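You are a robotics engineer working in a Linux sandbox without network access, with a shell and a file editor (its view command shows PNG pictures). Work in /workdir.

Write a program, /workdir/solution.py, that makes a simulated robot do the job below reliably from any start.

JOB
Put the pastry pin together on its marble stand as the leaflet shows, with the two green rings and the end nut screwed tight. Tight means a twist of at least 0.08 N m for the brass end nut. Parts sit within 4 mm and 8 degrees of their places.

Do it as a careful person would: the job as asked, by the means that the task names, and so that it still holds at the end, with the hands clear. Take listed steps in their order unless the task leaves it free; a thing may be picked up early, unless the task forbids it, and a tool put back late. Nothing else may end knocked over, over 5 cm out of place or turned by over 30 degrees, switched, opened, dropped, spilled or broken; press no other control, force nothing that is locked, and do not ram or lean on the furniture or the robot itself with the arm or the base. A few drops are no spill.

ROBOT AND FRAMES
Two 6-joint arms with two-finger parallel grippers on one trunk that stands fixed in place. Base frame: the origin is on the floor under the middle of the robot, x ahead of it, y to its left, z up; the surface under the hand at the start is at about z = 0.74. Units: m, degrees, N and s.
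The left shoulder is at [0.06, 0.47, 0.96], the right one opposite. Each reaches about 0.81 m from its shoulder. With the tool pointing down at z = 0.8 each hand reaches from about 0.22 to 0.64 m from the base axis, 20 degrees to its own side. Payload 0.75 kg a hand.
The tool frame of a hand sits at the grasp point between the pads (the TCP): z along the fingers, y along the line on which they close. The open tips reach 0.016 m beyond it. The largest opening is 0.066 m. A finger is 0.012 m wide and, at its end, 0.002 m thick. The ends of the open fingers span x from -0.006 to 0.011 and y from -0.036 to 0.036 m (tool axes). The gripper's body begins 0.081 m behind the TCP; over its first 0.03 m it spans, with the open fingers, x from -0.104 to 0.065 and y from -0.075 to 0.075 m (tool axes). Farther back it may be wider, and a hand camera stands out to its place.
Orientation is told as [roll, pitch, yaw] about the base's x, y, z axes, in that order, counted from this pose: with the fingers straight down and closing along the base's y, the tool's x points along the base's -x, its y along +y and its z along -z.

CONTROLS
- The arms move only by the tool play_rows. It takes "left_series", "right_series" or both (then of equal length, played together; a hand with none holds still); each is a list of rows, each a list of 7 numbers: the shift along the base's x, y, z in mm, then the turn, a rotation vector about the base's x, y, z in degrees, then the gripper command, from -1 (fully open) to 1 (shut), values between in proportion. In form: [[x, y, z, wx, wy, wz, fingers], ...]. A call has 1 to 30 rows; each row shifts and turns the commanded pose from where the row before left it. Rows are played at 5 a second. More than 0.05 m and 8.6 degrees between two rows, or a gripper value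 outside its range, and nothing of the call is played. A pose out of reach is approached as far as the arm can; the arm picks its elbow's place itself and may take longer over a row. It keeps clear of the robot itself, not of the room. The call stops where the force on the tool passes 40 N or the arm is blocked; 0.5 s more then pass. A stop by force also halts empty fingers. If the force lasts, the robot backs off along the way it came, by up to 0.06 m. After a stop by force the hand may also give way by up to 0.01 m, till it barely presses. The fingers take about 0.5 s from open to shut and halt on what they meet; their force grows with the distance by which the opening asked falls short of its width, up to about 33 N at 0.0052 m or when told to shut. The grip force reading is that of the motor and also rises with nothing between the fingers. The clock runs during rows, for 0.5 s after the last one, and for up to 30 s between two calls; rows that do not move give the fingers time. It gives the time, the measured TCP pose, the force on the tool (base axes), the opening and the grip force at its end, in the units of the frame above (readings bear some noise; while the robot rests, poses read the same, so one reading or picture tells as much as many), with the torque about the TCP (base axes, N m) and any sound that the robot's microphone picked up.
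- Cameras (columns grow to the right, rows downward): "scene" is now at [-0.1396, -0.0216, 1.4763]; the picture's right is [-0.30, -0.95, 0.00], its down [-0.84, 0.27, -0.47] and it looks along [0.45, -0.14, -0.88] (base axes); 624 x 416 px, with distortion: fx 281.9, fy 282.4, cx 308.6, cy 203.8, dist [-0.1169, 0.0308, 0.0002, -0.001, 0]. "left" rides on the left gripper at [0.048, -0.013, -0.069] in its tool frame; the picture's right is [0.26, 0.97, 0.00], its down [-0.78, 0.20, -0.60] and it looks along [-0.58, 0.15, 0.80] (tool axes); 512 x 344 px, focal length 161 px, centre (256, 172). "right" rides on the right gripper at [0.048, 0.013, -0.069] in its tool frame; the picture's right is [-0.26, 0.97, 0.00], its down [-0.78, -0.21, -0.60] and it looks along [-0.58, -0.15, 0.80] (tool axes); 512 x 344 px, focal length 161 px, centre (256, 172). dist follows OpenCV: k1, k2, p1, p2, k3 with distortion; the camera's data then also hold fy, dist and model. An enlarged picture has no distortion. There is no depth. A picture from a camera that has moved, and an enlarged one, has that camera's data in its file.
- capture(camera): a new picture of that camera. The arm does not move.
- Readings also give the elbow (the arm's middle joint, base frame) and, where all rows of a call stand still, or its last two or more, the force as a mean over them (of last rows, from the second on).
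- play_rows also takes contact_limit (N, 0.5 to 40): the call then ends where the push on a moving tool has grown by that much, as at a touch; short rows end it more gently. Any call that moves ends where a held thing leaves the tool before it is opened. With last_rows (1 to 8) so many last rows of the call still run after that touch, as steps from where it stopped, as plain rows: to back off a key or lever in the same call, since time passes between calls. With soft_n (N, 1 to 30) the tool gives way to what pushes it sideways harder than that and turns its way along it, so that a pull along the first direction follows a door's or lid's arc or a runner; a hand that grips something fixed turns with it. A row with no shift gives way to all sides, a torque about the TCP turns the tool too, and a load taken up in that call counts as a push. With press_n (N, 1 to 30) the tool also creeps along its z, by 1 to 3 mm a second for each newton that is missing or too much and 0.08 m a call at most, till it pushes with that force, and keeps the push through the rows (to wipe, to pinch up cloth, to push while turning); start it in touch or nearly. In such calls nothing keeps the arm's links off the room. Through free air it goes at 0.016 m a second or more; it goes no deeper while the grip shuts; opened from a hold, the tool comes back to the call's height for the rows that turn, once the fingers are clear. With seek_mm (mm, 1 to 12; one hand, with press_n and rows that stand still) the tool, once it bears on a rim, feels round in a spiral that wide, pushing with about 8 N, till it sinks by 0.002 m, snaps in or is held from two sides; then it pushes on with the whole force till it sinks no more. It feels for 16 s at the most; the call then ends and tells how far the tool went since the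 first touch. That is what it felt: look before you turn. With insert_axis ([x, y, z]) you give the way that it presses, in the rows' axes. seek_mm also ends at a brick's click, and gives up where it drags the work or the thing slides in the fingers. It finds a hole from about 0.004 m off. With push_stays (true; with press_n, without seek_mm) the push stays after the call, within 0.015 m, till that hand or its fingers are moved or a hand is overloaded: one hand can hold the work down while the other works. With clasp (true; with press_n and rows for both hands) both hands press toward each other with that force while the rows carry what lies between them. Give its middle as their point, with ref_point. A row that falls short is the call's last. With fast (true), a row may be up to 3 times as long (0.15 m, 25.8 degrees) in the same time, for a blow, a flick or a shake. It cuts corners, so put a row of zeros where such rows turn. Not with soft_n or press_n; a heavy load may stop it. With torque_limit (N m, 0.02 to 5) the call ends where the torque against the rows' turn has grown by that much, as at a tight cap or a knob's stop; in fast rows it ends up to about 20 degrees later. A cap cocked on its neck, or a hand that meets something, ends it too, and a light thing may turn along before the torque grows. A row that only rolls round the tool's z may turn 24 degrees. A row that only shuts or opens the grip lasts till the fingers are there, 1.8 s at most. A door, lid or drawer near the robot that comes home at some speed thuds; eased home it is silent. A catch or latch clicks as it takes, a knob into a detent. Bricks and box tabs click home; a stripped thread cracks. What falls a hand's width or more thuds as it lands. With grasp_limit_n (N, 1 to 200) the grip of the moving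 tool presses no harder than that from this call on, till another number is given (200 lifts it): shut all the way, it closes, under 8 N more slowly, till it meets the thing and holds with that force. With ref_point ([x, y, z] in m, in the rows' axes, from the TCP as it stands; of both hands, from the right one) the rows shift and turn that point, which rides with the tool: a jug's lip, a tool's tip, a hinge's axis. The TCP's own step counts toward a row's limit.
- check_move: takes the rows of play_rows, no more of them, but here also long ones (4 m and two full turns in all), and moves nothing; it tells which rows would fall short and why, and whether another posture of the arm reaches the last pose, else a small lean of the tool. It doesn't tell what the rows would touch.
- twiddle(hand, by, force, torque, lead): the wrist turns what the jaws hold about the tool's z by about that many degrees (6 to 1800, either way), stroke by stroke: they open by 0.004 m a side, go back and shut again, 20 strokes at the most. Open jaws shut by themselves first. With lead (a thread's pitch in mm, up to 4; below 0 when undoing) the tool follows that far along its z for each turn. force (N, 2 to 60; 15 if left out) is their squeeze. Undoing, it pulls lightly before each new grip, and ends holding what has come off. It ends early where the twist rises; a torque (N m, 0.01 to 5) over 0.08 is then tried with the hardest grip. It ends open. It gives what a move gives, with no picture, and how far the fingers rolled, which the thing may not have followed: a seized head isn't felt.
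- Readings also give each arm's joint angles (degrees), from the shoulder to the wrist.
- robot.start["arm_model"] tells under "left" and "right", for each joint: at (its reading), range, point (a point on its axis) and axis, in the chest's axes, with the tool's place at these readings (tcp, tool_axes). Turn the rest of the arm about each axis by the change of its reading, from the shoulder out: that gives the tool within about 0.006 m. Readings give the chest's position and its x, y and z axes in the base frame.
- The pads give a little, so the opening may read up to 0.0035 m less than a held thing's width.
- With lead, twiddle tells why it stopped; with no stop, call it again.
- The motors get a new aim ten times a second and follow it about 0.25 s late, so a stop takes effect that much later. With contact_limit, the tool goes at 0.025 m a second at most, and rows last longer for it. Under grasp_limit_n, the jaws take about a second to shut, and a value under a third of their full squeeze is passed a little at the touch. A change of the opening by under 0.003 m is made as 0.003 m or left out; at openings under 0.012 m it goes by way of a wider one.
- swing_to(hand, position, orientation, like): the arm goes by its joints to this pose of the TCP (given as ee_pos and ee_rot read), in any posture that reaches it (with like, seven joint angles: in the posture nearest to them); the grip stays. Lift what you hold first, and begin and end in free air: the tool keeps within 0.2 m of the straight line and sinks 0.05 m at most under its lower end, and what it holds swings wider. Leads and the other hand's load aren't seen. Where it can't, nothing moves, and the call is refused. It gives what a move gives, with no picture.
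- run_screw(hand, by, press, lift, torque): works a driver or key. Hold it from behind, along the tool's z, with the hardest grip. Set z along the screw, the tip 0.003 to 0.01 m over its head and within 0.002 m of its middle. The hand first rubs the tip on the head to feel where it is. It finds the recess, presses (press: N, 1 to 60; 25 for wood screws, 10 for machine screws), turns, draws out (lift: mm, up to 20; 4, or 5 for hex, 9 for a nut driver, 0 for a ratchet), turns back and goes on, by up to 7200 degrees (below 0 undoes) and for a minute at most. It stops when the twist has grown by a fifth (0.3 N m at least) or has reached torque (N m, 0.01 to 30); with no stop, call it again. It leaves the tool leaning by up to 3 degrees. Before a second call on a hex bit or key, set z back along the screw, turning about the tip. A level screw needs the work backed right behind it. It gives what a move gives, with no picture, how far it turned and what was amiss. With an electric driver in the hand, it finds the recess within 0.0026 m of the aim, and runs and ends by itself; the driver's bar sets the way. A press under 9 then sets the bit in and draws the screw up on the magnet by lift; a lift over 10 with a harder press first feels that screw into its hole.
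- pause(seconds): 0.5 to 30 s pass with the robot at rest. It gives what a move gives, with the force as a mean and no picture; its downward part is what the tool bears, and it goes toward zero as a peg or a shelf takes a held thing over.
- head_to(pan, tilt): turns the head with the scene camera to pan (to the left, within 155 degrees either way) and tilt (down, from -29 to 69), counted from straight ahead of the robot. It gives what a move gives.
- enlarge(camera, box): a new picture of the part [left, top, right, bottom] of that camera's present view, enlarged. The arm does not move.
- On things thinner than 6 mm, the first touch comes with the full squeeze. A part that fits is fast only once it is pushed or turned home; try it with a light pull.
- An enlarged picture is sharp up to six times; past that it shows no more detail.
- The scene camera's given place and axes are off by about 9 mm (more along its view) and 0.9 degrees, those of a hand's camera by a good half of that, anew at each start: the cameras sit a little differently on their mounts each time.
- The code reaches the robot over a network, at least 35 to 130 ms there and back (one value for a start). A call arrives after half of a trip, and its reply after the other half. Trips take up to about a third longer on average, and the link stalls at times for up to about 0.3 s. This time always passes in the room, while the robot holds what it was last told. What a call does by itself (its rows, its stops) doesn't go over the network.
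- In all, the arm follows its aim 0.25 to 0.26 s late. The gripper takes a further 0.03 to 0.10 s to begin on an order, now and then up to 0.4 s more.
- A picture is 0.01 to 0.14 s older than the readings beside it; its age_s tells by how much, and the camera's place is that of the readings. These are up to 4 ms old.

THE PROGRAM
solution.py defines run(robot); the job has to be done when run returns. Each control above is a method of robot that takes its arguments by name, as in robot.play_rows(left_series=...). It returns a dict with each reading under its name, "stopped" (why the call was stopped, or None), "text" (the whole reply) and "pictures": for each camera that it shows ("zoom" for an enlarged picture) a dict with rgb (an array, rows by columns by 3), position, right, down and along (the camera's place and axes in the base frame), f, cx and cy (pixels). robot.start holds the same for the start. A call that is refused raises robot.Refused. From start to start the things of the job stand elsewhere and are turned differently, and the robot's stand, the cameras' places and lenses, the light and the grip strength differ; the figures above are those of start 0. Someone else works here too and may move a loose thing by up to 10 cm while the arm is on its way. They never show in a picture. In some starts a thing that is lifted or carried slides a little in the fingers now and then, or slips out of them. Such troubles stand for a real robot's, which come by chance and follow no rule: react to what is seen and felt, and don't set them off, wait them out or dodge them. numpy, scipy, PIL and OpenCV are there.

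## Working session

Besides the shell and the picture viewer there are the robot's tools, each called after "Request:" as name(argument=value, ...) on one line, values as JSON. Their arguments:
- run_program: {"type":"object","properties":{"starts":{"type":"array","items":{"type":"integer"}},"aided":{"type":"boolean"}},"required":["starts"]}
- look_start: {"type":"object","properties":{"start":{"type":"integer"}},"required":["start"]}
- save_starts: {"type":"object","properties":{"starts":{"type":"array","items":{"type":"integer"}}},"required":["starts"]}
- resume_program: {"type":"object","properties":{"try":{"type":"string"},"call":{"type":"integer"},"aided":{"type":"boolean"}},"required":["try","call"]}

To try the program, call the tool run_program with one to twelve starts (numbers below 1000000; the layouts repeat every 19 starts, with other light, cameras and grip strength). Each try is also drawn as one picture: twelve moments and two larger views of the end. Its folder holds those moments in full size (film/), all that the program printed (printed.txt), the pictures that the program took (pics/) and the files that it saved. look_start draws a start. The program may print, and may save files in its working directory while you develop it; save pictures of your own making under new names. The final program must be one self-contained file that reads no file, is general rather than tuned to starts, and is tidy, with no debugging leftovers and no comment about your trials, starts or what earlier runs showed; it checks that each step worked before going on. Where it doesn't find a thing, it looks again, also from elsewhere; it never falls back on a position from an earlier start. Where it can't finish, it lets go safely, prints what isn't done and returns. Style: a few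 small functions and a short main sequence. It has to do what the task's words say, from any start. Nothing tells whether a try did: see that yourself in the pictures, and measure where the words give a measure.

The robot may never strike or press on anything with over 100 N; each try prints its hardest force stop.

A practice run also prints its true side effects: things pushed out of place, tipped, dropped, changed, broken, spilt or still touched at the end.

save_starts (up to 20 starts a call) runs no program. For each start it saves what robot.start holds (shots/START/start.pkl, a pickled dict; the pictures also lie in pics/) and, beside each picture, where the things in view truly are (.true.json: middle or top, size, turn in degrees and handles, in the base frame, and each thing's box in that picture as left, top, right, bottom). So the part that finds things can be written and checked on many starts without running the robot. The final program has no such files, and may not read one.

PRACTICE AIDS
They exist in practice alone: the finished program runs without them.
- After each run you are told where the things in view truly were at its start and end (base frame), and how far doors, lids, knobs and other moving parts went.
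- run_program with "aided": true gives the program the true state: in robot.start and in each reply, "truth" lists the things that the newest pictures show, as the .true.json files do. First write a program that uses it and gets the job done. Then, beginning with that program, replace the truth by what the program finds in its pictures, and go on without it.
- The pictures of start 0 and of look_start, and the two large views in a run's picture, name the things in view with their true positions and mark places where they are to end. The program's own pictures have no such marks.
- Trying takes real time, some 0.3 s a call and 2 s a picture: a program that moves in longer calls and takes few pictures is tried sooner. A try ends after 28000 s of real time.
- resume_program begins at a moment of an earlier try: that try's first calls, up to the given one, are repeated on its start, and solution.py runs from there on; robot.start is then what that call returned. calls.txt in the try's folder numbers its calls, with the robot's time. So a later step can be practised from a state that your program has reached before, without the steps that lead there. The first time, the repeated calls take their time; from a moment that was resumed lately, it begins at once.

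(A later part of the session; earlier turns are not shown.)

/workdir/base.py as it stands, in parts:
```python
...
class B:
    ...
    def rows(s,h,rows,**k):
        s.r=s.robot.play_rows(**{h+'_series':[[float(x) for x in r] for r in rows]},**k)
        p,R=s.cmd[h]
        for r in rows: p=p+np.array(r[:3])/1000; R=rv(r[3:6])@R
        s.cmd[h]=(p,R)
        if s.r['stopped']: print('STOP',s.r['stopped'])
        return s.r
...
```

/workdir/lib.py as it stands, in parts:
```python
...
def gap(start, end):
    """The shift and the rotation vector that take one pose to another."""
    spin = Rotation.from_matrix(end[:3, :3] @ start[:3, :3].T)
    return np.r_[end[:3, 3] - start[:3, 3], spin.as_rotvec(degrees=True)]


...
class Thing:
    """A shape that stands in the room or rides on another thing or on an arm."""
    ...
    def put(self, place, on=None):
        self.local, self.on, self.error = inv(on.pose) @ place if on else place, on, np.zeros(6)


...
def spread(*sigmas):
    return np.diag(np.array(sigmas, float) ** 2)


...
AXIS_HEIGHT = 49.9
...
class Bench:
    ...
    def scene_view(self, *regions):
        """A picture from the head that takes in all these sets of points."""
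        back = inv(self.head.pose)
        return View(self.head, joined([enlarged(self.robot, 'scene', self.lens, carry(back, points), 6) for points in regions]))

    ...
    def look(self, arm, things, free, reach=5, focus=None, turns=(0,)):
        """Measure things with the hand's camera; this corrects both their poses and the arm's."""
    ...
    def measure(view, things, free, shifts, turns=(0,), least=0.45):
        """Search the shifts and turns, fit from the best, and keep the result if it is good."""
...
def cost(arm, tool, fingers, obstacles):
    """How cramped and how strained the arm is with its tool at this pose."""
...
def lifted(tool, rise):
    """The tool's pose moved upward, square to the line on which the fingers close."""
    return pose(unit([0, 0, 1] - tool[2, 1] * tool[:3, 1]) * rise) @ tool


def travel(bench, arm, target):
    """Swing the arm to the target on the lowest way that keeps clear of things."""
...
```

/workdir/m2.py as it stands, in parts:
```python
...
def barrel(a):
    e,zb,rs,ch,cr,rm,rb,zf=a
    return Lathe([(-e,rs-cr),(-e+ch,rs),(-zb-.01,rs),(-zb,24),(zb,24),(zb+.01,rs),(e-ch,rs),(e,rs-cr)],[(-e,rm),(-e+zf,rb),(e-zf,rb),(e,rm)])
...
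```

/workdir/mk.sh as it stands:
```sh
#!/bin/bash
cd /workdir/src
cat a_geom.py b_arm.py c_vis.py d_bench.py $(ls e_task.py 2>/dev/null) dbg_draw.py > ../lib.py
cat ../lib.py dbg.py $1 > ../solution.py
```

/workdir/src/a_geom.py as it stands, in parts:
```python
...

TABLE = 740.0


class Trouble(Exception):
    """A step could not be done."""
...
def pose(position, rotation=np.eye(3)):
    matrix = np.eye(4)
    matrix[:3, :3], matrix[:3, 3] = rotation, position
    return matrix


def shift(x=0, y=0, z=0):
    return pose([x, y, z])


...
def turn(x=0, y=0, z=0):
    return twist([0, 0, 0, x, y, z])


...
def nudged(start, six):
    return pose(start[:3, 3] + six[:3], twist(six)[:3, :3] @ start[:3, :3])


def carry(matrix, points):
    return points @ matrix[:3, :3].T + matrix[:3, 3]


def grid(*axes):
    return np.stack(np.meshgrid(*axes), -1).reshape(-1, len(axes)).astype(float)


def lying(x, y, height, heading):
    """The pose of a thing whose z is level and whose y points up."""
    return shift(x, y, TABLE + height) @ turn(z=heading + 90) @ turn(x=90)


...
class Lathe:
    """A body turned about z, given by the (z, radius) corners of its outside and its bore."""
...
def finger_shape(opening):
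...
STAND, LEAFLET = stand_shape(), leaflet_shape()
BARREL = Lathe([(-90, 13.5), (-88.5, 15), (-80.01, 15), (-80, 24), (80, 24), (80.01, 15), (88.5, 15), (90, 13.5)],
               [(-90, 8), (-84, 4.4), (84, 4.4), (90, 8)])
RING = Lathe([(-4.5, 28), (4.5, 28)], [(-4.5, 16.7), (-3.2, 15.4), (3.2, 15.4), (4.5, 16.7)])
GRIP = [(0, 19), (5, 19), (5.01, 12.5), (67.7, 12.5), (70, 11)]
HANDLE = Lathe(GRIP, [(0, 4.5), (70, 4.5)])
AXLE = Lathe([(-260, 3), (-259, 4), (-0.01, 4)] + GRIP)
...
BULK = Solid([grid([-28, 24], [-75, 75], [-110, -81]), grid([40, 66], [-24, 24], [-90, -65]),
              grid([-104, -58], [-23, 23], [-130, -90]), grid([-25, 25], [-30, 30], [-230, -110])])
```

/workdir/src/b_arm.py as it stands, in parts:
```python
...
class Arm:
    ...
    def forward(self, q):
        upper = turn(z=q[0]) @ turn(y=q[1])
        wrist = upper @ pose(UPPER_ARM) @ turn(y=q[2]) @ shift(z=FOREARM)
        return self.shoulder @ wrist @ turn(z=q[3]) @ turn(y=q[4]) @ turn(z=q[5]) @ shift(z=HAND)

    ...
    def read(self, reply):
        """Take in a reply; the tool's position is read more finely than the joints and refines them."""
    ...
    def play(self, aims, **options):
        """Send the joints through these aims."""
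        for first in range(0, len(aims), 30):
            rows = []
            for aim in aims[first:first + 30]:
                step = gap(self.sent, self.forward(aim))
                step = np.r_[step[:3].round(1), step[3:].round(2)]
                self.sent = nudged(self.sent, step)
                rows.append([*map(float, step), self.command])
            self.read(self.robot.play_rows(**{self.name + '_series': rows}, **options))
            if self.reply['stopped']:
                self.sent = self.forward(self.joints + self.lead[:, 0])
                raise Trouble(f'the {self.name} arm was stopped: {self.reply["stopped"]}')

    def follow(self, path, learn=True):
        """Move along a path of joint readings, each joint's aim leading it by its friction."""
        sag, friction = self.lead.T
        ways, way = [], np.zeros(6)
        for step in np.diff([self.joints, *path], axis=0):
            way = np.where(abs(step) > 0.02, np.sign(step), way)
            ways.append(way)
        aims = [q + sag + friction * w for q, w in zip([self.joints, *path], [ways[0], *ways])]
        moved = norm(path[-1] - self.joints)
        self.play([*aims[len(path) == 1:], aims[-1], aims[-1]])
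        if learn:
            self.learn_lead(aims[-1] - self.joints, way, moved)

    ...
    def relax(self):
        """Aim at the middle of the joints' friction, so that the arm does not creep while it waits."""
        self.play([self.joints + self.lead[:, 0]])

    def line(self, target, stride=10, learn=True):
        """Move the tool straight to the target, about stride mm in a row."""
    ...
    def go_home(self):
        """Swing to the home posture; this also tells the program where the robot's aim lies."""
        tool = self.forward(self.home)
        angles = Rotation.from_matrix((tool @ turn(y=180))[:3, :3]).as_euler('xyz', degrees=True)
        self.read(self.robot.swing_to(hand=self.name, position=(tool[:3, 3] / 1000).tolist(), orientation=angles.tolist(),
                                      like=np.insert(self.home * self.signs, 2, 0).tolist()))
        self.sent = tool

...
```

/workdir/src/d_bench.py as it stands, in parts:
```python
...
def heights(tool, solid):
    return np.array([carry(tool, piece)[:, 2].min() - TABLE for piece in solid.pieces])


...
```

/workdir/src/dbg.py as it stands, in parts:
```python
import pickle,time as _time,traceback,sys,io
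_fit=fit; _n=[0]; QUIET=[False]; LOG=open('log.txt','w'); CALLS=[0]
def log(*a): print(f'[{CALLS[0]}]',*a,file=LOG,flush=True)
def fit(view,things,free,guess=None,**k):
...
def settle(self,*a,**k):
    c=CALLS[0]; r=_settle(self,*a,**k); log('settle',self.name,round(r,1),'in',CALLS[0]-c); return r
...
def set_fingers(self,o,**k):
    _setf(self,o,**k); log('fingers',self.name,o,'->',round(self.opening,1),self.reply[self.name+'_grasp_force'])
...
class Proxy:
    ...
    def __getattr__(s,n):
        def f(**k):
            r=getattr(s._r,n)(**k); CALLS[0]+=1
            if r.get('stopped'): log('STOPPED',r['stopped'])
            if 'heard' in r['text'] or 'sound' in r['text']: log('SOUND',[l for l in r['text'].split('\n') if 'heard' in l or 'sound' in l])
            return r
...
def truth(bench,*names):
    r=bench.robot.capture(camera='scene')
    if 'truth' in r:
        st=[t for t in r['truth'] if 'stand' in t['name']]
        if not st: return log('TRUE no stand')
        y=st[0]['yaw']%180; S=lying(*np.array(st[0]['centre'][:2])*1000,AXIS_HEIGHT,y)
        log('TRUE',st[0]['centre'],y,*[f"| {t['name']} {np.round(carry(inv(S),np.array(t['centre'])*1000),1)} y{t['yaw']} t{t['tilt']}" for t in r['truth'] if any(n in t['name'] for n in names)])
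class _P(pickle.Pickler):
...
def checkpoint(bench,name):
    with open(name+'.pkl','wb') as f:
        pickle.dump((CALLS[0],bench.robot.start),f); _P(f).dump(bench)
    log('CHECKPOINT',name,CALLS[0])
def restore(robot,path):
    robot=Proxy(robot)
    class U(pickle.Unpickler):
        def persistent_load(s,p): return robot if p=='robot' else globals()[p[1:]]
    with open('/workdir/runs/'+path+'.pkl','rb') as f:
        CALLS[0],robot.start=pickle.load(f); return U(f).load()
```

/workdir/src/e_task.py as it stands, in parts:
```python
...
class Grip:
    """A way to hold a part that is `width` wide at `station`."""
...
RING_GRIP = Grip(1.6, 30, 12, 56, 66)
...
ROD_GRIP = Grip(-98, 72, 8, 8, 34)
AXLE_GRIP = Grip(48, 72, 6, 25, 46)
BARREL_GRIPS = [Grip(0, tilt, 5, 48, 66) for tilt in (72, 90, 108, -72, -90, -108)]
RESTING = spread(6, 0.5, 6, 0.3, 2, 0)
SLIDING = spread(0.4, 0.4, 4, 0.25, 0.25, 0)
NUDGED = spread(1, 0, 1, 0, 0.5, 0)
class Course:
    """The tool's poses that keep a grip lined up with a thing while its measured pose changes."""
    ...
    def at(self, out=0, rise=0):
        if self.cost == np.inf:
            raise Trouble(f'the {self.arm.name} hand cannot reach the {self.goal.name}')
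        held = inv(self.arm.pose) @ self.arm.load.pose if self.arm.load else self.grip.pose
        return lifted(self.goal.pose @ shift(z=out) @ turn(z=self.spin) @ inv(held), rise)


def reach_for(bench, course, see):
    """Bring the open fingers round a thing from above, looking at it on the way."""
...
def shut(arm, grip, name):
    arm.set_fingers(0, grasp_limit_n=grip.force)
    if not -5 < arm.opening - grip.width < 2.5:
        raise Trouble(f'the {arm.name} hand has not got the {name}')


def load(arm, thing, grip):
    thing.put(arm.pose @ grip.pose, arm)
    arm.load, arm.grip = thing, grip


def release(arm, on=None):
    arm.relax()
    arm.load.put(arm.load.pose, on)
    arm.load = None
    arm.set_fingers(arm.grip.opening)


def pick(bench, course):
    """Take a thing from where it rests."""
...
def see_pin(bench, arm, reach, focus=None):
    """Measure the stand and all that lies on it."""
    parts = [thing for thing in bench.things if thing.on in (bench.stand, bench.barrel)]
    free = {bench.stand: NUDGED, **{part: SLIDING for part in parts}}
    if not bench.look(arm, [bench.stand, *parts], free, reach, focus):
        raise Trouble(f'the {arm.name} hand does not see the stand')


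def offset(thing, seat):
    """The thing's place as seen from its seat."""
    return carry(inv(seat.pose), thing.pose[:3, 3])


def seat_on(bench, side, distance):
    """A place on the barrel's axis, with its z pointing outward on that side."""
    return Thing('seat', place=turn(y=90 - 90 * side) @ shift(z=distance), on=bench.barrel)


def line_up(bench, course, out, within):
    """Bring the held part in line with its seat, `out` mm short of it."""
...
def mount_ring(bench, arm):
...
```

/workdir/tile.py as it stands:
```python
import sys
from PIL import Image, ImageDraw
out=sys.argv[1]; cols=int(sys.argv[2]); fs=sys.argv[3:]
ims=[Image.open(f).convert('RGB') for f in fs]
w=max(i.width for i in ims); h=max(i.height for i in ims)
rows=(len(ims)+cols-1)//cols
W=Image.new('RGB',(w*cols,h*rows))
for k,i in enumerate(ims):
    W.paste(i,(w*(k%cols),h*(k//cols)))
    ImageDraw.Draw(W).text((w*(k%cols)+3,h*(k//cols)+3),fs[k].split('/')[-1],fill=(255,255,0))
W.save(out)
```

View /workdir/v/a.png

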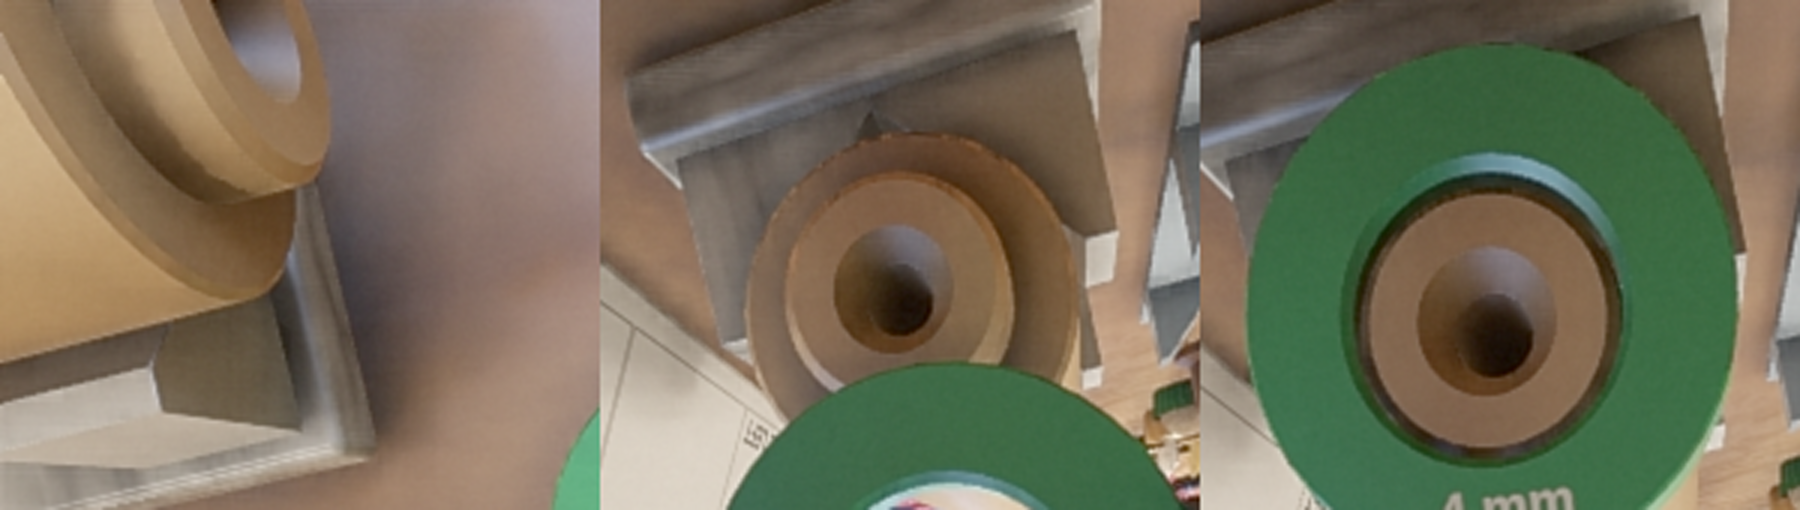

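```bash
cd /workdir && python3 - <<'E'
s=open('src/a_geom.py').read()
s=s.replace('''BARREL = Lathe([(-90, 13.5), (-88.5, 15), (-80.01, 15), (-80, 24), (80, 24), (80.01, 15), (88.5, 15), (90, 13.5)],
               [(-90, 8), (-84, 4.4), (84, 4.4), (90, 8)])''','''SPIGOT = [(79, 23.9), (80, 23), (80.01, 15), (88.5, 15), (90, 13.5)]
BARREL = Lathe([(-z, r) for z, r in SPIGOT[::-1]] + SPIGOT, [(-90, 8), (-84, 4.4), (84, 4.4), (90, 8)])''')
s=s.replace("GRIP = [","KNOB = [").replace("Lathe(GRIP","Lathe(KNOB").replace("+ GRIP)","+ KNOB)")
open('src/a_geom.py','w').write(s)
s=open('src/e_task.py').read()
s=s.replace("RESTING = spread(6, 0.5, 6, 0.3, 2, 0)","BACKSTOP = Grip(0, 50, 15.5, 0, 40)\nRESTING = spread(5, 0.5, 1, 0.3, 2, 0)")
s=s.replace('''def offset(''','''def inspect(bench):
    """Measure from the head how far each part lies along the pin; returns the parts that are seen."""
    parts = [thing for thing in bench.things if thing.on in (bench.stand, bench.barrel)]
    view = bench.scene_view(carry(bench.stand.pose, grid([-45, 45], [0, 80], [-200, 200])))
    view.screens = bench.things + [Thing('hand', shape, on=arm) for arm in bench.arms for shape in (BULK, finger_shape(arm.opening))]
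    steps = np.arange(-12, 12.1, 0.75)
    if not bench.measure(view, [bench.stand], {bench.stand: NUDGED * 9}, grid(steps, steps, [0])):
        raise Trouble('the head does not see the stand')
    along = steps[:, None] * bench.stand.pose[:3, 2]
    return [part for part in parts if bench.measure(view, [part], {part: SLIDING * 4}, along)]


def offset(''')
s+='''

def hand_over(bench, giver, taker):
    """Pass the ring from one hand to the other, whose fingers take it crosswise from behind."""
    ring, fingers, obstacles, ways = giver.load, finger_shape(66), bench.obstacles(giver.load), []
    for x, y, spin, quarter in grid([330, 380, 430], [-60, 0, 60], np.arange(0, 360, 15), [-90, 90]):
        place = lying(x, y, 140, 90 * giver.side) @ turn(z=spin)
        tools = [place @ inv(RING_GRIP.pose), place @ turn(z=quarter) @ turn(y=180) @ inv(RING_GRIP.pose)]
        ways.append((sum(cost(arm, tool, fingers, obstacles) for arm, tool in zip((giver, taker), tools)), tools[0], quarter))
    _, tool, quarter = min(ways, key=lambda way: way[0])
    travel(bench, giver, tool)
    giver.relax()
    taker.set_fingers(66)

    def grasp(out):
        return ring.pose @ turn(z=quarter) @ turn(y=180) @ shift(z=out) @ inv(RING_GRIP.pose)

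    travel(bench, taker, grasp(60))
    for out, reach in ((18, 14), (0, 4)):
        if not bench.look(taker, [ring], {ring: spread(3, 3, 3, 1, 2, 0)}, reach):
            raise Trouble('the ring is not seen in the other hand')
        taker.settle(grasp(out), within=1.3 + out / 10, stride=6)
    shut(taker, RING_GRIP, ring.name)
    release(giver)
    load(taker, ring, RING_GRIP)
    giver.line(pose([0, 45 * giver.side, 0]) @ giver.pose)
    go_home(bench, giver)


def back_up_barrel(bench):
    """Set the left fingertips against the left ring, so that the barrel cannot give way."""
    arm = bench.left
    course = Course(bench, arm, seat_on(bench, 1, 93), BACKSTOP, (0, 20), but=[bench.barrel, *bench.rings])
    arm.set_fingers(BACKSTOP.opening)
    line_up(bench, course, 12, 2)
    arm.settle(course.at(), within=1.3, stride=4)
    arm.relax()


def insert_axle(bench):
    arm, axle, seat = bench.right, bench.axle, seat_on(bench, -1, 90)
    pick(bench, Course(bench, arm, axle, ROD_GRIP))
    course = Course(bench, arm, seat, ROD_GRIP, (265, 115), but=[bench.barrel, *bench.rings])
    line_up(bench, course, 266, 1.5)
    arm.line(course.at(240), stride=3, learn=False)
    see_pin(bench, arm, 4, carry(course.goal.pose, grid([-40, 40], [-40, 40], [-20, 20])))
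    log('axle offset', offset(axle, seat))
    arm.line(course.at(116), stride=6, learn=False)
    see_pin(bench, arm, 4)
    log('axle offset', offset(axle, seat))
    out = offset(axle, seat)[2]
    release(arm)
    axle.put(seat.pose @ shift(z=out), bench.barrel)
    arm.line(lifted(arm.pose, 60))


def push_axle_home(bench):
    arm, axle, seat = bench.right, bench.axle, seat_on(bench, -1, 90)
    course = Course(bench, arm, seat, AXLE_GRIP, (0, 115), but=[bench.barrel, axle, *bench.rings])
    course.goal = axle
    reach_for(bench, course, lambda reach: see_pin(bench, arm, reach / 2))
    shut(arm, AXLE_GRIP, axle.name)
    load(arm, axle, AXLE_GRIP)
    course.goal = seat
    arm.line(course.at(10), stride=6, learn=False)
    see_pin(bench, arm, 4)
    log('axle offset', offset(axle, seat))
    arm.line(course.at(-3), stride=3, learn=False)
    see_pin(bench, arm, 4)
    log('axle offset', offset(axle, seat))
    arm.relax()
    axle.put(axle.pose, bench.barrel)
    arm.load = None
'''
open('src/e_task.py','w').write(s)
E
cat >> src/dbg.py <<'E'
def report(bench):
    seen=inspect(bench); S=bench.stand.pose@shift(y=AXIS_HEIGHT)
    log('HEAD',*[f"| {t.name} {np.round(carry(inv(S),t.pose[:3,3]),1)}" for t in seen]); truth(bench,'barrel','green','axle','handle','nut')
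E
cat > src/x_a.py <<'E'

def run(robot):
    bench=restore(robot,'016_start0/c2'); bench.barrel.shape=BARREL
    report(bench)
    pick(bench,Course(bench,bench.right,bench.rings[1],RING_GRIP))
    hand_over(bench,bench.right,bench.left)
    mount_ring(bench,bench.left); report(bench); checkpoint(bench,'c3')
    back_up_barrel(bench); report(bench); checkpoint(bench,'c4')
    insert_axle(bench); report(bench); checkpoint(bench,'c5')
    push_axle_home(bench); report(bench); checkpoint(bench,'c6')
E
./mk.sh x_a.py; python3 -c "import lib"; cat > lg.sh <<'E'
#!/bin/bash
# lg.sh RUN FROM N : log tail and a sheet of overlays
d=$(ls -d /workdir/runs/$1* | head -1)
sed 's/  */ /g; s/\[ /[/g; s/-0\. /0 /g; s/-0\.\]/0]/g; s/ 0\. / 0 /g; s/ 0\. / 0 /g' $d/log.txt | grep -v "${4:-^$}"
tail -n 8 $d/printed.txt
python3 /workdir/tile.py /workdir/v/b.png 4 $(ls $d/f[0-9]*.jpg | tail -n +${2:-1} | head -n ${3:-12})
E
chmod +x lg.sh
```

```text
(no output)
```

Request:
resume_program(try="016_start0", call=102, aided=true)

```text
start 0: the program crashed; ended at 246 s after 19 calls; force stops 0; side effects: none; picture: runs/017_start0/film.png
truly, at the start (base frame, m): marble pin stand middle [0.475, -0.059, 0.762], turned -92.0 degrees; pin barrel middle [0.396, 0.02, 0.781], turned 179.0 degrees; green gauge ring middle [0.412, -0.172, 0.744], turned -97.0 degrees; green gauge ring middle [0.318, -0.255, 0.744], turned 119.0 degrees; handled axle middle [0.327, -0.029, 0.766], turned 85.0 degrees; loose pin handle middle [0.383, 0.217, 0.775], turned -93.0 degrees; brass end nut middle [0.322, 0.279, 0.749], turned 49.0 degrees; notched rest middle [0.365, -0.03, 0.754], turned -91.0 degrees; orange gauge ring middle [0.475, 0.215, 0.744], turned -90.0 degrees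; tamarind ball middle [0.39, 0.317, 0.755], turned -97.0 degrees; orange gauge ring middle [0.475, -0.245, 0.744], turned -90.0 degrees; coconut tart middle [0.475, 0.317, 0.751], turned -90.0 degrees; pastry pin leaflet middle [0.654, 0.035, 0.873], turned -97.0 degrees; coconut tart middle [0.39, 0.393, 0.751], turned -97.0 degrees; pink coconut square middle [0.56, 0.317, 0.754], turned -83.0 degrees; coconut drop middle [0.475, 0.393, 0.754], turned -90.0 degrees
truly, at the end (base frame, m): marble pin stand middle [0.475, -0.059, 0.762], turned -92.0 degrees; pin barrel middle [0.475, -0.05, 0.79], turned -2.0 degrees; green gauge ring middle [0.472, -0.137, 0.79], turned 179.0 degrees; green gauge ring middle [0.318, -0.255, 0.744], turned 119.0 degrees; handled axle middle [0.327, -0.029, 0.766], turned 82.0 degrees; loose pin handle middle [0.383, 0.217, 0.775], turned -93.0 degrees; brass end nut middle [0.322, 0.279, 0.749], turned 49.0 degrees; orange gauge ring middle [0.475, -0.245, 0.744], turned -90.0 degrees; short divider middle [0.331, 0.575, 0.759], turned -90.0 degrees; short divider middle [0.302, 0.575, 0.759], turned -90.0 degrees; short divider middle [0.36, 0.575, 0.759], turned -90.0 degrees; long divider middle [0.389, 0.575, 0.759], turned -90.0 degrees; coconut tart middle [0.39, 0.393, 0.751], turned -97.0 degrees; divider rack middle [0.36, 0.575, 0.747], turned -90.0 degrees; long divider middle [0.418, 0.575, 0.759], turned -90.0 degrees; tamarind ball middle [0.39, 0.317, 0.755], turned -97.0 degrees
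Traceback (most recent call last):
  File "solution.py", line 1082, in run
    pick(bench,Course(bench,bench.right,bench.rings[1],RING_GRIP))
    ~~~~^^^^^^^^^^^^^^^^^^^^^^^^^^^^^^^^^^^^^^^^^^^^^^^^^^^^^^^^^^
  File "solution.py", line 853, in pick
    reach_for(bench, course, see)
    ~~~~~~~~~^^^^^^^^^^^^^^^^^^^^
  File "solution.py", line 824, in reach_for
    arm.settle(course.at(), within=1.3, stride=6)
    ~~~~~~~~~~^^^^^^^^^^^^^^^^^^^^^^^^^^^^^^^^^^^
  File "solution.py", line 1037, in settle
    c=CALLS[0]; r=_settle(self,*a,**k); log('settle',self.name,round(r,1),'in',CALLS[0]-c); return r
                  ~~~~~~~^^^^^^^^^^^^^
  File "solution.py", line 309, in settle
    self.line(target, stride, learn)
    ~~~~~~~~~^^^^^^^^^^^^^^^^^^^^^^^
  File "solution.py", line 304, in line
    self.follow(path, learn)
    ~~~~~~~~~~~^^^^^^^^^^^^^
  File "solution.py", line 278, in follow
    self.play([*aims[len(path) == 1:], aims[-1], aims[-1]])
    ~~~~~~~~~^^^^^^^^^^^^^^^^^^^^^^^^^^^^^^^^^^^^^^^^^^^^^^
  File "solution.py", line 264, in play
    self.read(self.robot.play_rows(**{self.name + '_series': rows}, **options))
              ~~~~~~~~~~~~~~~~~~~~^^^^^^^^^^^^^^^^^^^^^^^^^^^^^^^^^^^^^^^^^^^^
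  File "solution.py", line 1047, in f
    r=getattr(s._r,n)(**k); CALLS[0]+=1
Refused: row 1 steps farther than a row can; nothing moved
```

```bash
cd /workdir && ./lg.sh 017 | head -20; tail -n 8 runs/017_start0/calls.txt
```

```text
[103] f001 scene [0.89] stand[0.3 0.5 0 0 0 -0.3]
[103] f001 scene [0.74] barrel[0. 0 -0.4 0.1 0 0 ]
[103] f001 scene [0.8] n ring[0 0 -0.7 -0.1 -0.1 0 ]
[103] HEAD | barrel [0.1 0 9.6] | green ring [0. -0.3 -77.8]
[104] TRUE [0.475, -0.059, 0.762] 88.0 | pin barrel [0.3 0.1 9. ] y-2.0 t90 | green gauge ring [0.3 0.1 -78.1] y179.0 t90 | green gauge ring [150.1 -45.9 -201.4] y119.0 t0 | handled axle [149. -23.9 24.8] y82.0 t90 | loose pin handle [101.6 -14.9 272.6] y-93.0 t0 | brass end nut [164.7 -40.9 332.5] y49.0 t0 | coconut tart [100.7 -38.9 448.8] y-97.0 t0 | coconut drop [15.8 -35.9 451.7] y-90.0 t0
[105] fingers right 66 -> 65.5 0.0
[108] f002 right [0.84] right[0 0.1 0.3 0 0 0 ] n ring[0. 0.9 0 0 0 0 ]
[116] settle right 54.5 in 8
[117] f003 right [0.78] right[0. 0 0.2 0 0 0 ] n ring[0 0.4 0 0 0 0 ]
  File "solution.py", line 1047, in f
    r=getattr(s._r,n)(**k); CALLS[0]+=1
    return self._answer()
           ~~~~~~~~~~~~^^
Refused: row 1 steps farther than a row can; nothing moved
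113 236.8 s play_rows
114 237.9 s play_rows
115 238.9 s play_rows
116 239.9 s play_rows
117 240.0 s enlarge
118 241.4 s play_rows
119 242.8 s play_rows
120 246.0 s play_rows
```

View /workdir/v/b.png

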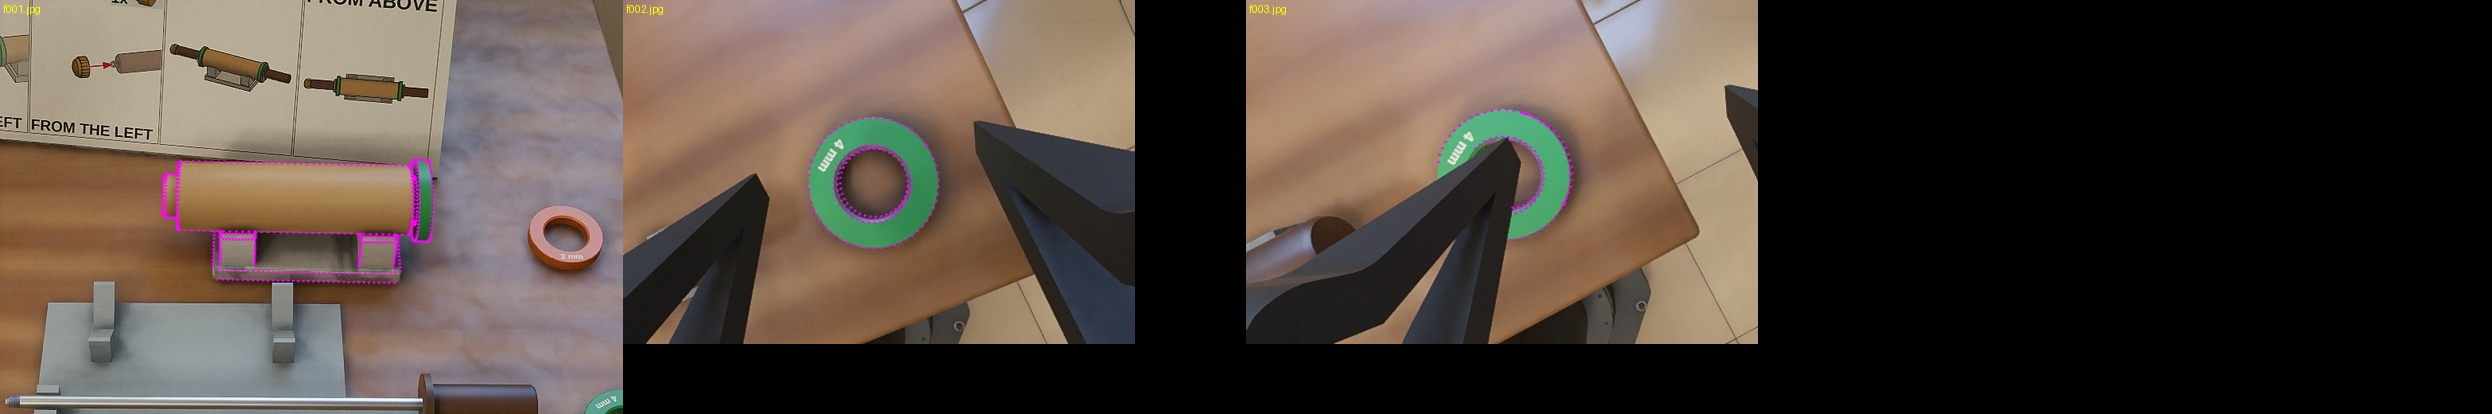

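```bash
cd /workdir && python3 - <<'E'
s=open('src/dbg.py').read()
s=s.replace("            if r.get('stopped'): log","            print(CALLS[0],n,str({a:(len(b),b[:2]) if 'series' in a else b for a,b in k.items()}),'\\n   ',r['text'].replace('\\n',' | '),file=RAW,flush=True)\n            if r.get('stopped'): log")
s=s.replace("CALLS=[0]\n","CALLS=[0]; RAW=open('raw.txt','w')\n")
open('src/dbg.py','w').write(s)
E
./mk.sh x_a.py
```

```text
(no output)
```

Request:
resume_program(try="016_start0", call=102, aided=true)

```text
start 0: the program crashed; ended at 248 s after 20 calls; force stops 0; side effects: none; picture: runs/018_start0/film.png
truly, at the start (base frame, m): marble pin stand middle [0.475, -0.059, 0.762], turned -92.0 degrees; pin barrel middle [0.396, 0.02, 0.781], turned 179.0 degrees; green gauge ring middle [0.412, -0.172, 0.744], turned -97.0 degrees; green gauge ring middle [0.318, -0.255, 0.744], turned 119.0 degrees; handled axle middle [0.327, -0.029, 0.766], turned 85.0 degrees; loose pin handle middle [0.383, 0.217, 0.775], turned -93.0 degrees; brass end nut middle [0.322, 0.279, 0.749], turned 49.0 degrees; notched rest middle [0.365, -0.03, 0.754], turned -91.0 degrees; orange gauge ring middle [0.475, 0.215, 0.744], turned -90.0 degrees; tamarind ball middle [0.39, 0.317, 0.755], turned -97.0 degrees; orange gauge ring middle [0.475, -0.245, 0.744], turned -90.0 degrees; coconut tart middle [0.475, 0.317, 0.751], turned -90.0 degrees; pastry pin leaflet middle [0.654, 0.035, 0.873], turned -97.0 degrees; coconut tart middle [0.39, 0.393, 0.751], turned -97.0 degrees; pink coconut square middle [0.56, 0.317, 0.754], turned -83.0 degrees; coconut drop middle [0.475, 0.393, 0.754], turned -90.0 degrees
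truly, at the end (base frame, m): marble pin stand middle [0.475, -0.059, 0.762], turned -92.0 degrees; pin barrel middle [0.475, -0.05, 0.79], turned -2.0 degrees; green gauge ring middle [0.472, -0.137, 0.79], turned 179.0 degrees; green gauge ring middle [0.318, -0.255, 0.744], turned 119.0 degrees; handled axle middle [0.327, -0.029, 0.766], turned 82.0 degrees; loose pin handle middle [0.383, 0.217, 0.775], turned -93.0 degrees; brass end nut middle [0.322, 0.279, 0.749], turned 49.0 degrees; orange gauge ring middle [0.475, -0.245, 0.744], turned -90.0 degrees; short divider middle [0.331, 0.575, 0.759], turned -90.0 degrees; short divider middle [0.302, 0.575, 0.759], turned -90.0 degrees; short divider middle [0.36, 0.575, 0.759], turned -90.0 degrees; long divider middle [0.389, 0.575, 0.759], turned -90.0 degrees; coconut tart middle [0.39, 0.393, 0.751], turned -97.0 degrees; divider rack middle [0.36, 0.575, 0.747], turned -90.0 degrees; long divider middle [0.418, 0.575, 0.759], turned -90.0 degrees; tamarind ball middle [0.39, 0.317, 0.755], turned -97.0 degrees
Traceback (most recent call last):
  File "solution.py", line 1083, in run
    pick(bench,Course(bench,bench.right,bench.rings[1],RING_GRIP))
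    ~~~~^^^^^^^^^^^^^^^^^^^^^^^^^^^^^^^^^^^^^^^^^^^^^^^^^^^^^^^^^^
  File "solution.py", line 853, in pick
    reach_for(bench, course, see)
    ~~~~~~~~~^^^^^^^^^^^^^^^^^^^^
  File "solution.py", line 824, in reach_for
    arm.settle(course.at(), within=1.3, stride=6)
    ~~~~~~~~~~^^^^^^^^^^^^^^^^^^^^^^^^^^^^^^^^^^^
  File "solution.py", line 1037, in settle
    c=CALLS[0]; r=_settle(self,*a,**k); log('settle',self.name,round(r,1),'in',CALLS[0]-c); return r
                  ~~~~~~~^^^^^^^^^^^^^
  File "solution.py", line 309, in settle
    self.line(target, stride, learn)
    ~~~~~~~~~^^^^^^^^^^^^^^^^^^^^^^^
  File "solution.py", line 304, in line
    self.follow(path, learn)
    ~~~~~~~~~~~^^^^^^^^^^^^^
  File "solution.py", line 278, in follow
    self.play([*aims[len(path) == 1:], aims[-1], aims[-1]])
    ~~~~~~~~~^^^^^^^^^^^^^^^^^^^^^^^^^^^^^^^^^^^^^^^^^^^^^^
  File "solution.py", line 264, in play
    self.read(self.robot.play_rows(**{self.name + '_series': rows}, **options))
              ~~~~~~~~~~~~~~~~~~~~^^^^^^^^^^^^^^^^^^^^^^^^^^^^^^^^^^^^^^^^^^^^
  File "solution.py", line 1047, in f
    r=getattr(s._r,n)(**k); CALLS[0]+=1
Refused: row 1 steps farther than a row can; nothing moved
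```

```bash
cd /workdir && grep -A1 -E '^(10[5-9]|11[0-1]) play' runs/018_start0/raw.txt | cut -c1-900 | sed -E 's/left_[a-z_ ]+: (\[[^]]*\]|[0-9.-]+)//g; s/chest.*//; s/(\| +)+/| /g'
```

```text
105 play_rows {'right_series': (3, [[0, 0, 0, 0, 0, 0, -1.0], [0, 0, 0, 0, 0, 0, -1.0]])} 
    time_s: 222.4 | right_ee_pos: [0.3143, -0.4682, 1.0248] | right_ee_rot: [0.3, -2.5, -0.2] | right_ft_force: [-1.4, -0.5, 0.0] | right_mean force: [-1.77, -0.96, -0.95] | right_torque: [-0.06, 0.09, 0.07] | right_gripper_width: 0.0655 | right_grasp_force: 0.0 | right_joint angles: [0.1, -21.0, 0.0, 118.1, 0.3, 80.5, 0.2] | right_elbow: [0.0081, -0.47, 1.2609] | right joints allow a turn about the tool's z of: [170.0, -170.0] | 
106 play_rows {'right_series': (30, [[-1.2, 0.9, -6.9, -0.18, 1.56, 0.51, -1.0], [3.5, 1.4, -6.8, -1.71, 0.1, 3.5, -1.0]])} 
    time_s: 229.1 | right_ee_pos: [0.3519, -0.3128, 0.8454] | right_ee_rot: [-11.5, 28.5, 128.5] | right_ft_force: [1.4, -0.7, 2.5] | right_torque: [0.08, 0.01, -0.09] | right_gripper_width: 0.0655 | right_grasp_force: 0.1 | right_joint angles: [45.4, 7.5, 0.0, 133.1, -48.2, 41.0, -48.2] | right_elbow: [0.1289, -0.3999, 1.2502] | right joints allow a turn about the tool's z of: [220.0, -120.0] | 
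107 play_rows {'right_series': (9, [[-4.4, 8.3, -6.4, -1.37, 0.61, 4.95, -1.0], [-4.9, 8.2, -6.5, -1.36, 0.63, 4.97, -1.0]])} 
    time_s: 231.1 | right_ee_pos: [0.3151, -0.2621, 0.8035] | right_ee_rot: [-0.5, 29.5, 165.6] | right_ft_force: [1.3, 0.5, 3.1] | right_torque: [-0.02, 0.0, -0.15] | right_gripper_width: 0.0655 | right_grasp_force: 0.0 | right_joint angles: [55.4, 13.9, 0.0, 136.0, -58.5, 32.7, -59.2] | right_elbow: [0.134, -0.363, 1.237] | right hand out of reach, approached as far as the arm can: row 7 (row 7: the arm would meet the robot's body; short by 0.008 m and 3.0 degrees) | right joints allow a turn about the tool's z of: [230.0, -110.0] | 
--
109 play_rows {'right_series': (5, [[0.5, -0.6, 0.0, 0.5, -0.03, -1.36, -1.0], [-3.2, 2.8, -14.1, -0.16, 0.14, 1.74, -1.0]])} 
    time_s: 232.4 | right_ee_pos: [0.3137, -0.2624, 0.8025] | right_ee_rot: [-0.5, 29.3, 165.3] | right_ft_force: [0.3, 0.8, 2.6] | right_torque: [-0.07, -0.03, 0.1] | right_gripper_width: 0.0655 | right_grasp_force: 0.1 | right_joint angles: [55.4, 14.0, 0.0, 136.1, -58.2, 32.6, -59.1] | right_elbow: [0.1339, -0.3619, 1.237] | right hand out of reach, approached as far as the arm can: row 2 (row 2: the arm would meet the robot's body; short by 0.014 m and 2.0 degrees) | right joints allow a turn about the tool's z of: [230.0, -110.0] | 
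110 play_rows {'right_series': (5, [[0.5, -3.9, 9.2, -0.46, 0.49, -1.58, -1.0], [-4.2, 2.4, -14.1, -0.13, 0.42, 1.92, -1.0]])} 
    time_s: 233.4 | right_ee_pos: [0.3118, -0.2661, 0.8017] | right_ee_rot: [0.5, 28.9, 165.1] | right_ft_force: [0.4, -0.1, 4.4] | right_torque: [-0.14, -0.03, 0.02] | right_gripper_width: 0.0655 | right_grasp_force: 0.1 | right_joint angles: [55.4, 14.1, 0.0, 136.1, -56.5, 33.3, -60.3] | right_elbow: [0.1339, -0.3619, 1.237] | right hand out of reach, approached as far as the arm can: row 2 (row 2: the arm would meet the robot's body; short by 0.005 m and 1.0 degrees) | right joints allow a turn about the tool's z of: [230.0, -110.0] | 
111 play_rows {'right_series': (5, [[1.5, -6.3, 10.4, -1.19, 0.34, -2.09, -1.0], [-5.6, 3.6, -14.4, 0.29, 0.71, 2.34, -1.0]])} 
    time_s: 234.6 | right_ee_pos: [0.3082, -0.2674, 0.8005] | right_ee_rot: [1.5, 27.9, 165.9] | right_ft_force: [2.1, 1.1, 3.4] | right_torque: [-0.06, 0.05, -0.03] | right_gripper_width: 0.0655 | right_grasp_force: 0.1 | right_joint angles: [55.4, 14.0, 0.0, 136.1, -54.5, 33.4, -62.8] | right_elbow: [0.1341, -0.3631, 1.237] | right hand out of reach, approached as far as the arm can: row 3 (row 3: the arm would meet the robot's body; short by 0.016 m and 2.0 degrees) | right joints allow a turn about the tool's z of: [230.0, 0.0] | 
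```

```bash
cd /workdir && cat > src/x_p.py <<'E'

import re
def run(robot):
    bench=restore(robot,'016_start0/c2'); arm=bench.right; out=[]
    def probe(tool,step,n=28):
        first=gap(arm.sent,tool)
        r=bench.robot.check_move(right_series=[[*map(float,first),-1]]+[[*step,0,0,0,-1]]*n)
        return r['text']
    down=turn(y=180)
    for x,y in((120,-250),(200,-250),(240,-250),(270,-250),(300,-250),(330,-250),(200,-100),(240,-100),(240,-400),(240,-600)):
        for yaw in(0,90,150):
            t=probe(shift(x,y,900)@turn(z=yaw)@down,[0,0,-6])
            log(x,y,yaw,t[:230].replace('\n',' | '))
    for x in(280,315,350):
      for yaw in (165,130,90):
        t=probe(shift(x,-262,880)@turn(z=yaw)@turn(y=30)@down,[0,0,-5])
        log('tilt',x,yaw,t[:230].replace('\n',' | '))
E
./mk.sh x_p.py
```

```text
(no output)
```

Request:
resume_program(try="016_start0", call=102, aided=true)

```text
start 0: the program ran to its end; ended at 224 s after 39 calls; force stops 0; side effects: none; picture: runs/019_start0/film.png
truly, at the start (base frame, m): marble pin stand middle [0.475, -0.059, 0.762], turned -92.0 degrees; pin barrel middle [0.396, 0.02, 0.781], turned 179.0 degrees; green gauge ring middle [0.412, -0.172, 0.744], turned -97.0 degrees; green gauge ring middle [0.318, -0.255, 0.744], turned 119.0 degrees; handled axle middle [0.327, -0.029, 0.766], turned 85.0 degrees; loose pin handle middle [0.383, 0.217, 0.775], turned -93.0 degrees; brass end nut middle [0.322, 0.279, 0.749], turned 49.0 degrees; notched rest middle [0.365, -0.03, 0.754], turned -91.0 degrees; orange gauge ring middle [0.475, 0.215, 0.744], turned -90.0 degrees; tamarind ball middle [0.39, 0.317, 0.755], turned -97.0 degrees; orange gauge ring middle [0.475,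 -0.245, 0.744], turned -90.0 degrees; coconut tart middle [0.475, 0.317, 0.751], turned -90.0 degrees; pastry pin leaflet middle [0.654, 0.035, 0.873], turned -97.0 degrees; coconut tart middle [0.39, 0.393, 0.751], turned -97.0 degrees; pink coconut square middle [0.56, 0.317, 0.754], turned -83.0 degrees; coconut drop middle [0.475, 0.393, 0.754], turned -90.0 degrees
truly, at the end (base frame, m): marble pin stand middle [0.475, -0.059, 0.762], turned -92.0 degrees; pin barrel middle [0.475, -0.05, 0.79], turned -2.0 degrees; green gauge ring middle [0.472, -0.137, 0.79], turned 179.0 degrees; green gauge ring middle [0.318, -0.255, 0.744], turned 119.0 degrees; handled axle middle [0.327, -0.029, 0.766], turned 82.0 degrees; loose pin handle middle [0.383, 0.217, 0.775], turned -93.0 degrees; brass end nut middle [0.322, 0.279, 0.749], turned 49.0 degrees; short divider middle [0.331, 0.575, 0.759], turned -90.0 degrees; short divider middle [0.302, 0.575, 0.759], turned -90.0 degrees; short divider middle [0.36, 0.575, 0.759], turned -90.0 degrees; long divider middle [0.389, 0.575, 0.759], turned -90.0 degrees; coconut tart middle [0.39, 0.393, 0.751], turned -97.0 degrees; divider rack middle [0.36, 0.575, 0.747], turned -90.0 degrees; long divider middle [0.418, 0.575, 0.759], turned -90.0 degrees; tamarind ball middle [0.39, 0.317, 0.755], turned -97.0 degrees; coconut drop middle [0.475, 0.393, 0.754], turned -90.0 degrees
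```

```bash
cd /workdir && cut -c1-200 runs/019_start0/log.txt; tail -n 2 runs/019_start0/raw.txt | cut -c1-900
```

```text
[103] 120 -250 0 right hand would fall short: row 10, 11, 12, 13, 14, 15, 16, 17, 18, 19, 20, 21, 22, 23, 24, 25, 26, 27, 28, 29 (row 10: the arm would meet the robot's body; short by 0.006 m and 0.0 
[104] 120 -250 90 right hand would fall short: row 10, 11, 12, 13, 14, 15, 16, 17, 18, 19, 20, 21, 22, 23, 24, 25, 26, 27, 28, 29 (row 10: the arm would meet the robot's body; short by 0.007 m and 0.0
[105] 120 -250 150 right hand would fall short: row 10, 11, 12, 13, 14, 15, 16, 17, 18, 19, 20, 21, 22, 23, 24, 25, 26, 27, 28, 29 (row 10: the arm would meet the robot's body; short by 0.007 m and 0.
[106] 200 -250 0 right hand would fall short: row 20, 21, 22, 23, 24, 25, 26, 27, 28, 29 (row 20: the arm would meet the robot's body; short by 0.009 m and 0.0 degrees; no clear posture reaches the la
[107] 200 -250 90 right hand would fall short: row 10, 11, 12, 13, 14, 15, 16, 17, 18, 19, 20, 21, 22, 23, 24, 25, 26, 27, 28, 29 (row 10: the arm would meet the robot's body; short by 0.007 m and 0.0
[108] 200 -250 150 right hand would fall short: row 11, 12, 13, 14, 15, 16, 17, 18, 19, 20, 21, 22, 23, 24, 25, 26, 27, 28, 29 (row 11: the arm would meet the robot's body; short by 0.004 m and 0.0 de
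[109] 240 -250 0 right hand would fall short: row 26, 27, 28, 29 (row 26: the arm would meet the robot's body; short by 0.006 m and 0.0 degrees; no clear posture reaches the last pose from here; it do
[110] 240 -250 90 right hand would fall short: row 25, 26, 27, 28, 29 (row 25: the arm would meet the robot's body; short by 0.008 m and 0.0 degrees; no clear posture reaches the last pose from here; 
[111] 240 -250 150 right hand would fall short: row 28, 29 (row 28: the arm would meet the robot's body; short by 0.005 m and 0.0 degrees; no clear posture reaches the last pose from here; it does wit
[112] 270 -250 0 every row is in reach
[113] 270 -250 90 every row is in reach
[114] 270 -250 150 right hand would fall short: row 28, 29 (row 28: the arm would meet the robot's body; short by 0.004 m and 0.0 degrees; no clear posture reaches the last pose from here; it does wit
[115] 300 -250 0 every row is in reach
[116] 300 -250 90 every row is in reach
[117] 300 -250 150 every row is in reach
[118] 330 -250 0 every row is in reach
[119] 330 -250 90 every row is in reach
[120] 330 -250 150 every row is in reach
[121] 200 -100 0 right hand would fall short: row 19, 20, 21, 22, 23, 24, 25, 26, 27, 28, 29 (row 19: the arm would meet the robot's body; short by 0.003 m and 0.0 degrees; no clear posture reaches th
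[122] 200 -100 90 right hand would fall short: row 10, 11, 12, 13, 14, 15, 16, 17, 18, 19, 20, 21, 22, 23, 24, 25, 26, 27, 28, 29 (row 10: the arm would meet the robot's body; short by 0.007 m and 0.0
[123] 200 -100 150 right hand would fall short: row 11, 12, 13, 14, 15, 16, 17, 18, 19, 20, 21, 22, 23, 24, 25, 26, 27, 28, 29 (row 11: the arm would meet the robot's body; short by 0.004 m and 0.0 de
[124] 240 -100 0 right hand would fall short: row 26, 27, 28, 29 (row 26: the arm would meet the robot's body; short by 0.007 m and 0.0 degrees; no clear posture reaches the last pose from here; it do
[125] 240 -100 90 right hand would fall short: row 25, 26, 27, 28, 29 (row 25: the arm would meet the robot's body; short by 0.008 m and 0.0 degrees; no clear posture reaches the last pose from here; 
[126] 240 -100 150 right hand would fall short: row 28, 29 (row 28: the arm would meet the robot's body; short by 0.005 m and 0.0 degrees; no clear posture reaches the last pose from here; it does wit
[127] 240 -400 0 right hand would fall short: row 26, 27, 28, 29 (row 26: the arm would meet the robot's body; short by 0.006 m and 0.0 degrees; no clear posture reaches the last pose from here; it do
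[128] 240 -400 90 right hand would fall short: row 25, 26, 27, 28, 29 (row 25: the arm would meet the robot's body; short by 0.008 m and 0.0 degrees; no clear posture reaches the last pose from here; 
[129] 240 -400 150 right hand would fall short: row 28, 29 (row 28: the arm would meet the robot's body; short by 0.005 m and 0.0 degrees; no clear posture reaches the last pose from here; it does wit
[130] 240 -600 0 right hand would fall short: row 26, 27, 28, 29 (row 26: the arm would meet the robot's body; short by 0.006 m and 0.0 degrees; no clear posture reaches the last pose from here; it do
[131] 240 -600 90 right hand would fall short: row 25, 26, 27, 28, 29 (row 25: the arm would meet the robot's body; short by 0.008 m and 0.0 degrees; no clear posture reaches the last pose from here; 
[132] 240 -600 150 right hand would fall short: row 1, 2, 3, 4, 5, 6, 7, 8, 9, 10, 11, 12, 13, 14, 15, 16, 17, 18, 19, 20, 21, 22, 23, 24, 25, 26, 27, 28, 29 (row 1: joint 6 at its end (1 is at the sh
[133] tilt 280 165 right hand would fall short: row 17, 18, 19, 20, 21, 22, 23, 24, 25, 26, 27, 28, 29 (row 17: the arm would meet the robot's body; short by 0.006 m and 0.0 degrees; no clear posture 
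[134] tilt 280 130 right hand would fall short: row 17, 18, 19, 20, 21, 22, 23, 24, 25, 26, 27, 28, 29 (row 17: the arm would meet the robot's body; short by 0.003 m and 0.0 degrees; no clear posture 
[135] tilt 280 90 every row is in reach
[136] tilt 315 165 right hand would fall short: row 17, 18, 19, 20, 21, 22, 23, 24, 25, 26, 27, 28, 29 (row 17: the arm would meet the robot's body; short by 0.004 m and 0.0 degrees; no clear posture 
[137] tilt 315 130 every row is in reach
[138] tilt 315 90 every row is in reach
[139] tilt 350 165 every row is in reach
[140] tilt 350 130 every row is in reach
[141] tilt 350 90 every row is in reach
141 check_move {'right_series': (29, [[33.109497315938995, 206.5730389989264, -149.44480732708234, -26.52812771951774, 26.041734513637948, 87.51208204001448, -1], [0, 0, -5, 0, 0, 0, -1]])} 
    every row is in reach
```

```bash
cd /workdir && python3 - <<'E'
s=open('src/a_geom.py').read()
s=s.replace("TABLE = 740.0\n","TABLE = 740.0\nDECK_FRONT, DECK_TOP = 205, 838\n")
open('src/a_geom.py','w').write(s)
s=open('src/d_bench.py').read()
s=s.replace('''    return np.array([carry(tool, piece)[:, 2].min() - TABLE for piece in solid.pieces])''','''    """How high each piece of the solid is above the table or the robot's own deck."""
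    pieces = [carry(tool, piece).T for piece in solid.pieces]
    return np.array([(z - np.where(x < DECK_FRONT, DECK_TOP, TABLE)).min() for x, _, z in pieces])''')
open('src/d_bench.py','w').write(s)
s=open('src/b_arm.py').read()
a=s.index("            rows = []\n"); b=s.index("    def follow")
s=s[:a]+'''            rows, sent = [], self.sent
            for aim in aims[first:first + 30]:
                step = gap(sent, self.forward(aim))
                step = np.r_[step[:3].round(1), step[3:].round(2)]
                sent = nudged(sent, step)
                rows.append([*map(float, step), self.command])
            self.read(self.robot.play_rows(**{self.name + '_series': rows}, **options))
            self.sent = sent
            if self.reply['stopped'] or 'out of reach' in self.reply['text']:
                self.sent = self.forward(self.joints + self.lead[:, 0])
                raise Trouble(f'the {self.name} arm was stopped: {self.reply["stopped"] or "out of reach"}')

'''+s[b:]
open('src/b_arm.py','w').write(s)
s=open('src/dbg.py').read()
s=s.replace("if any(n in t['name'] for n in names)]","if any(n in t['name'] for n in names) and abs(t['centre'][2]-0.79)<0.012 and t['tilt']>45]")
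open('src/dbg.py','w').write(s)
E
./mk.sh x_a.py
```

```text
(no output)
```

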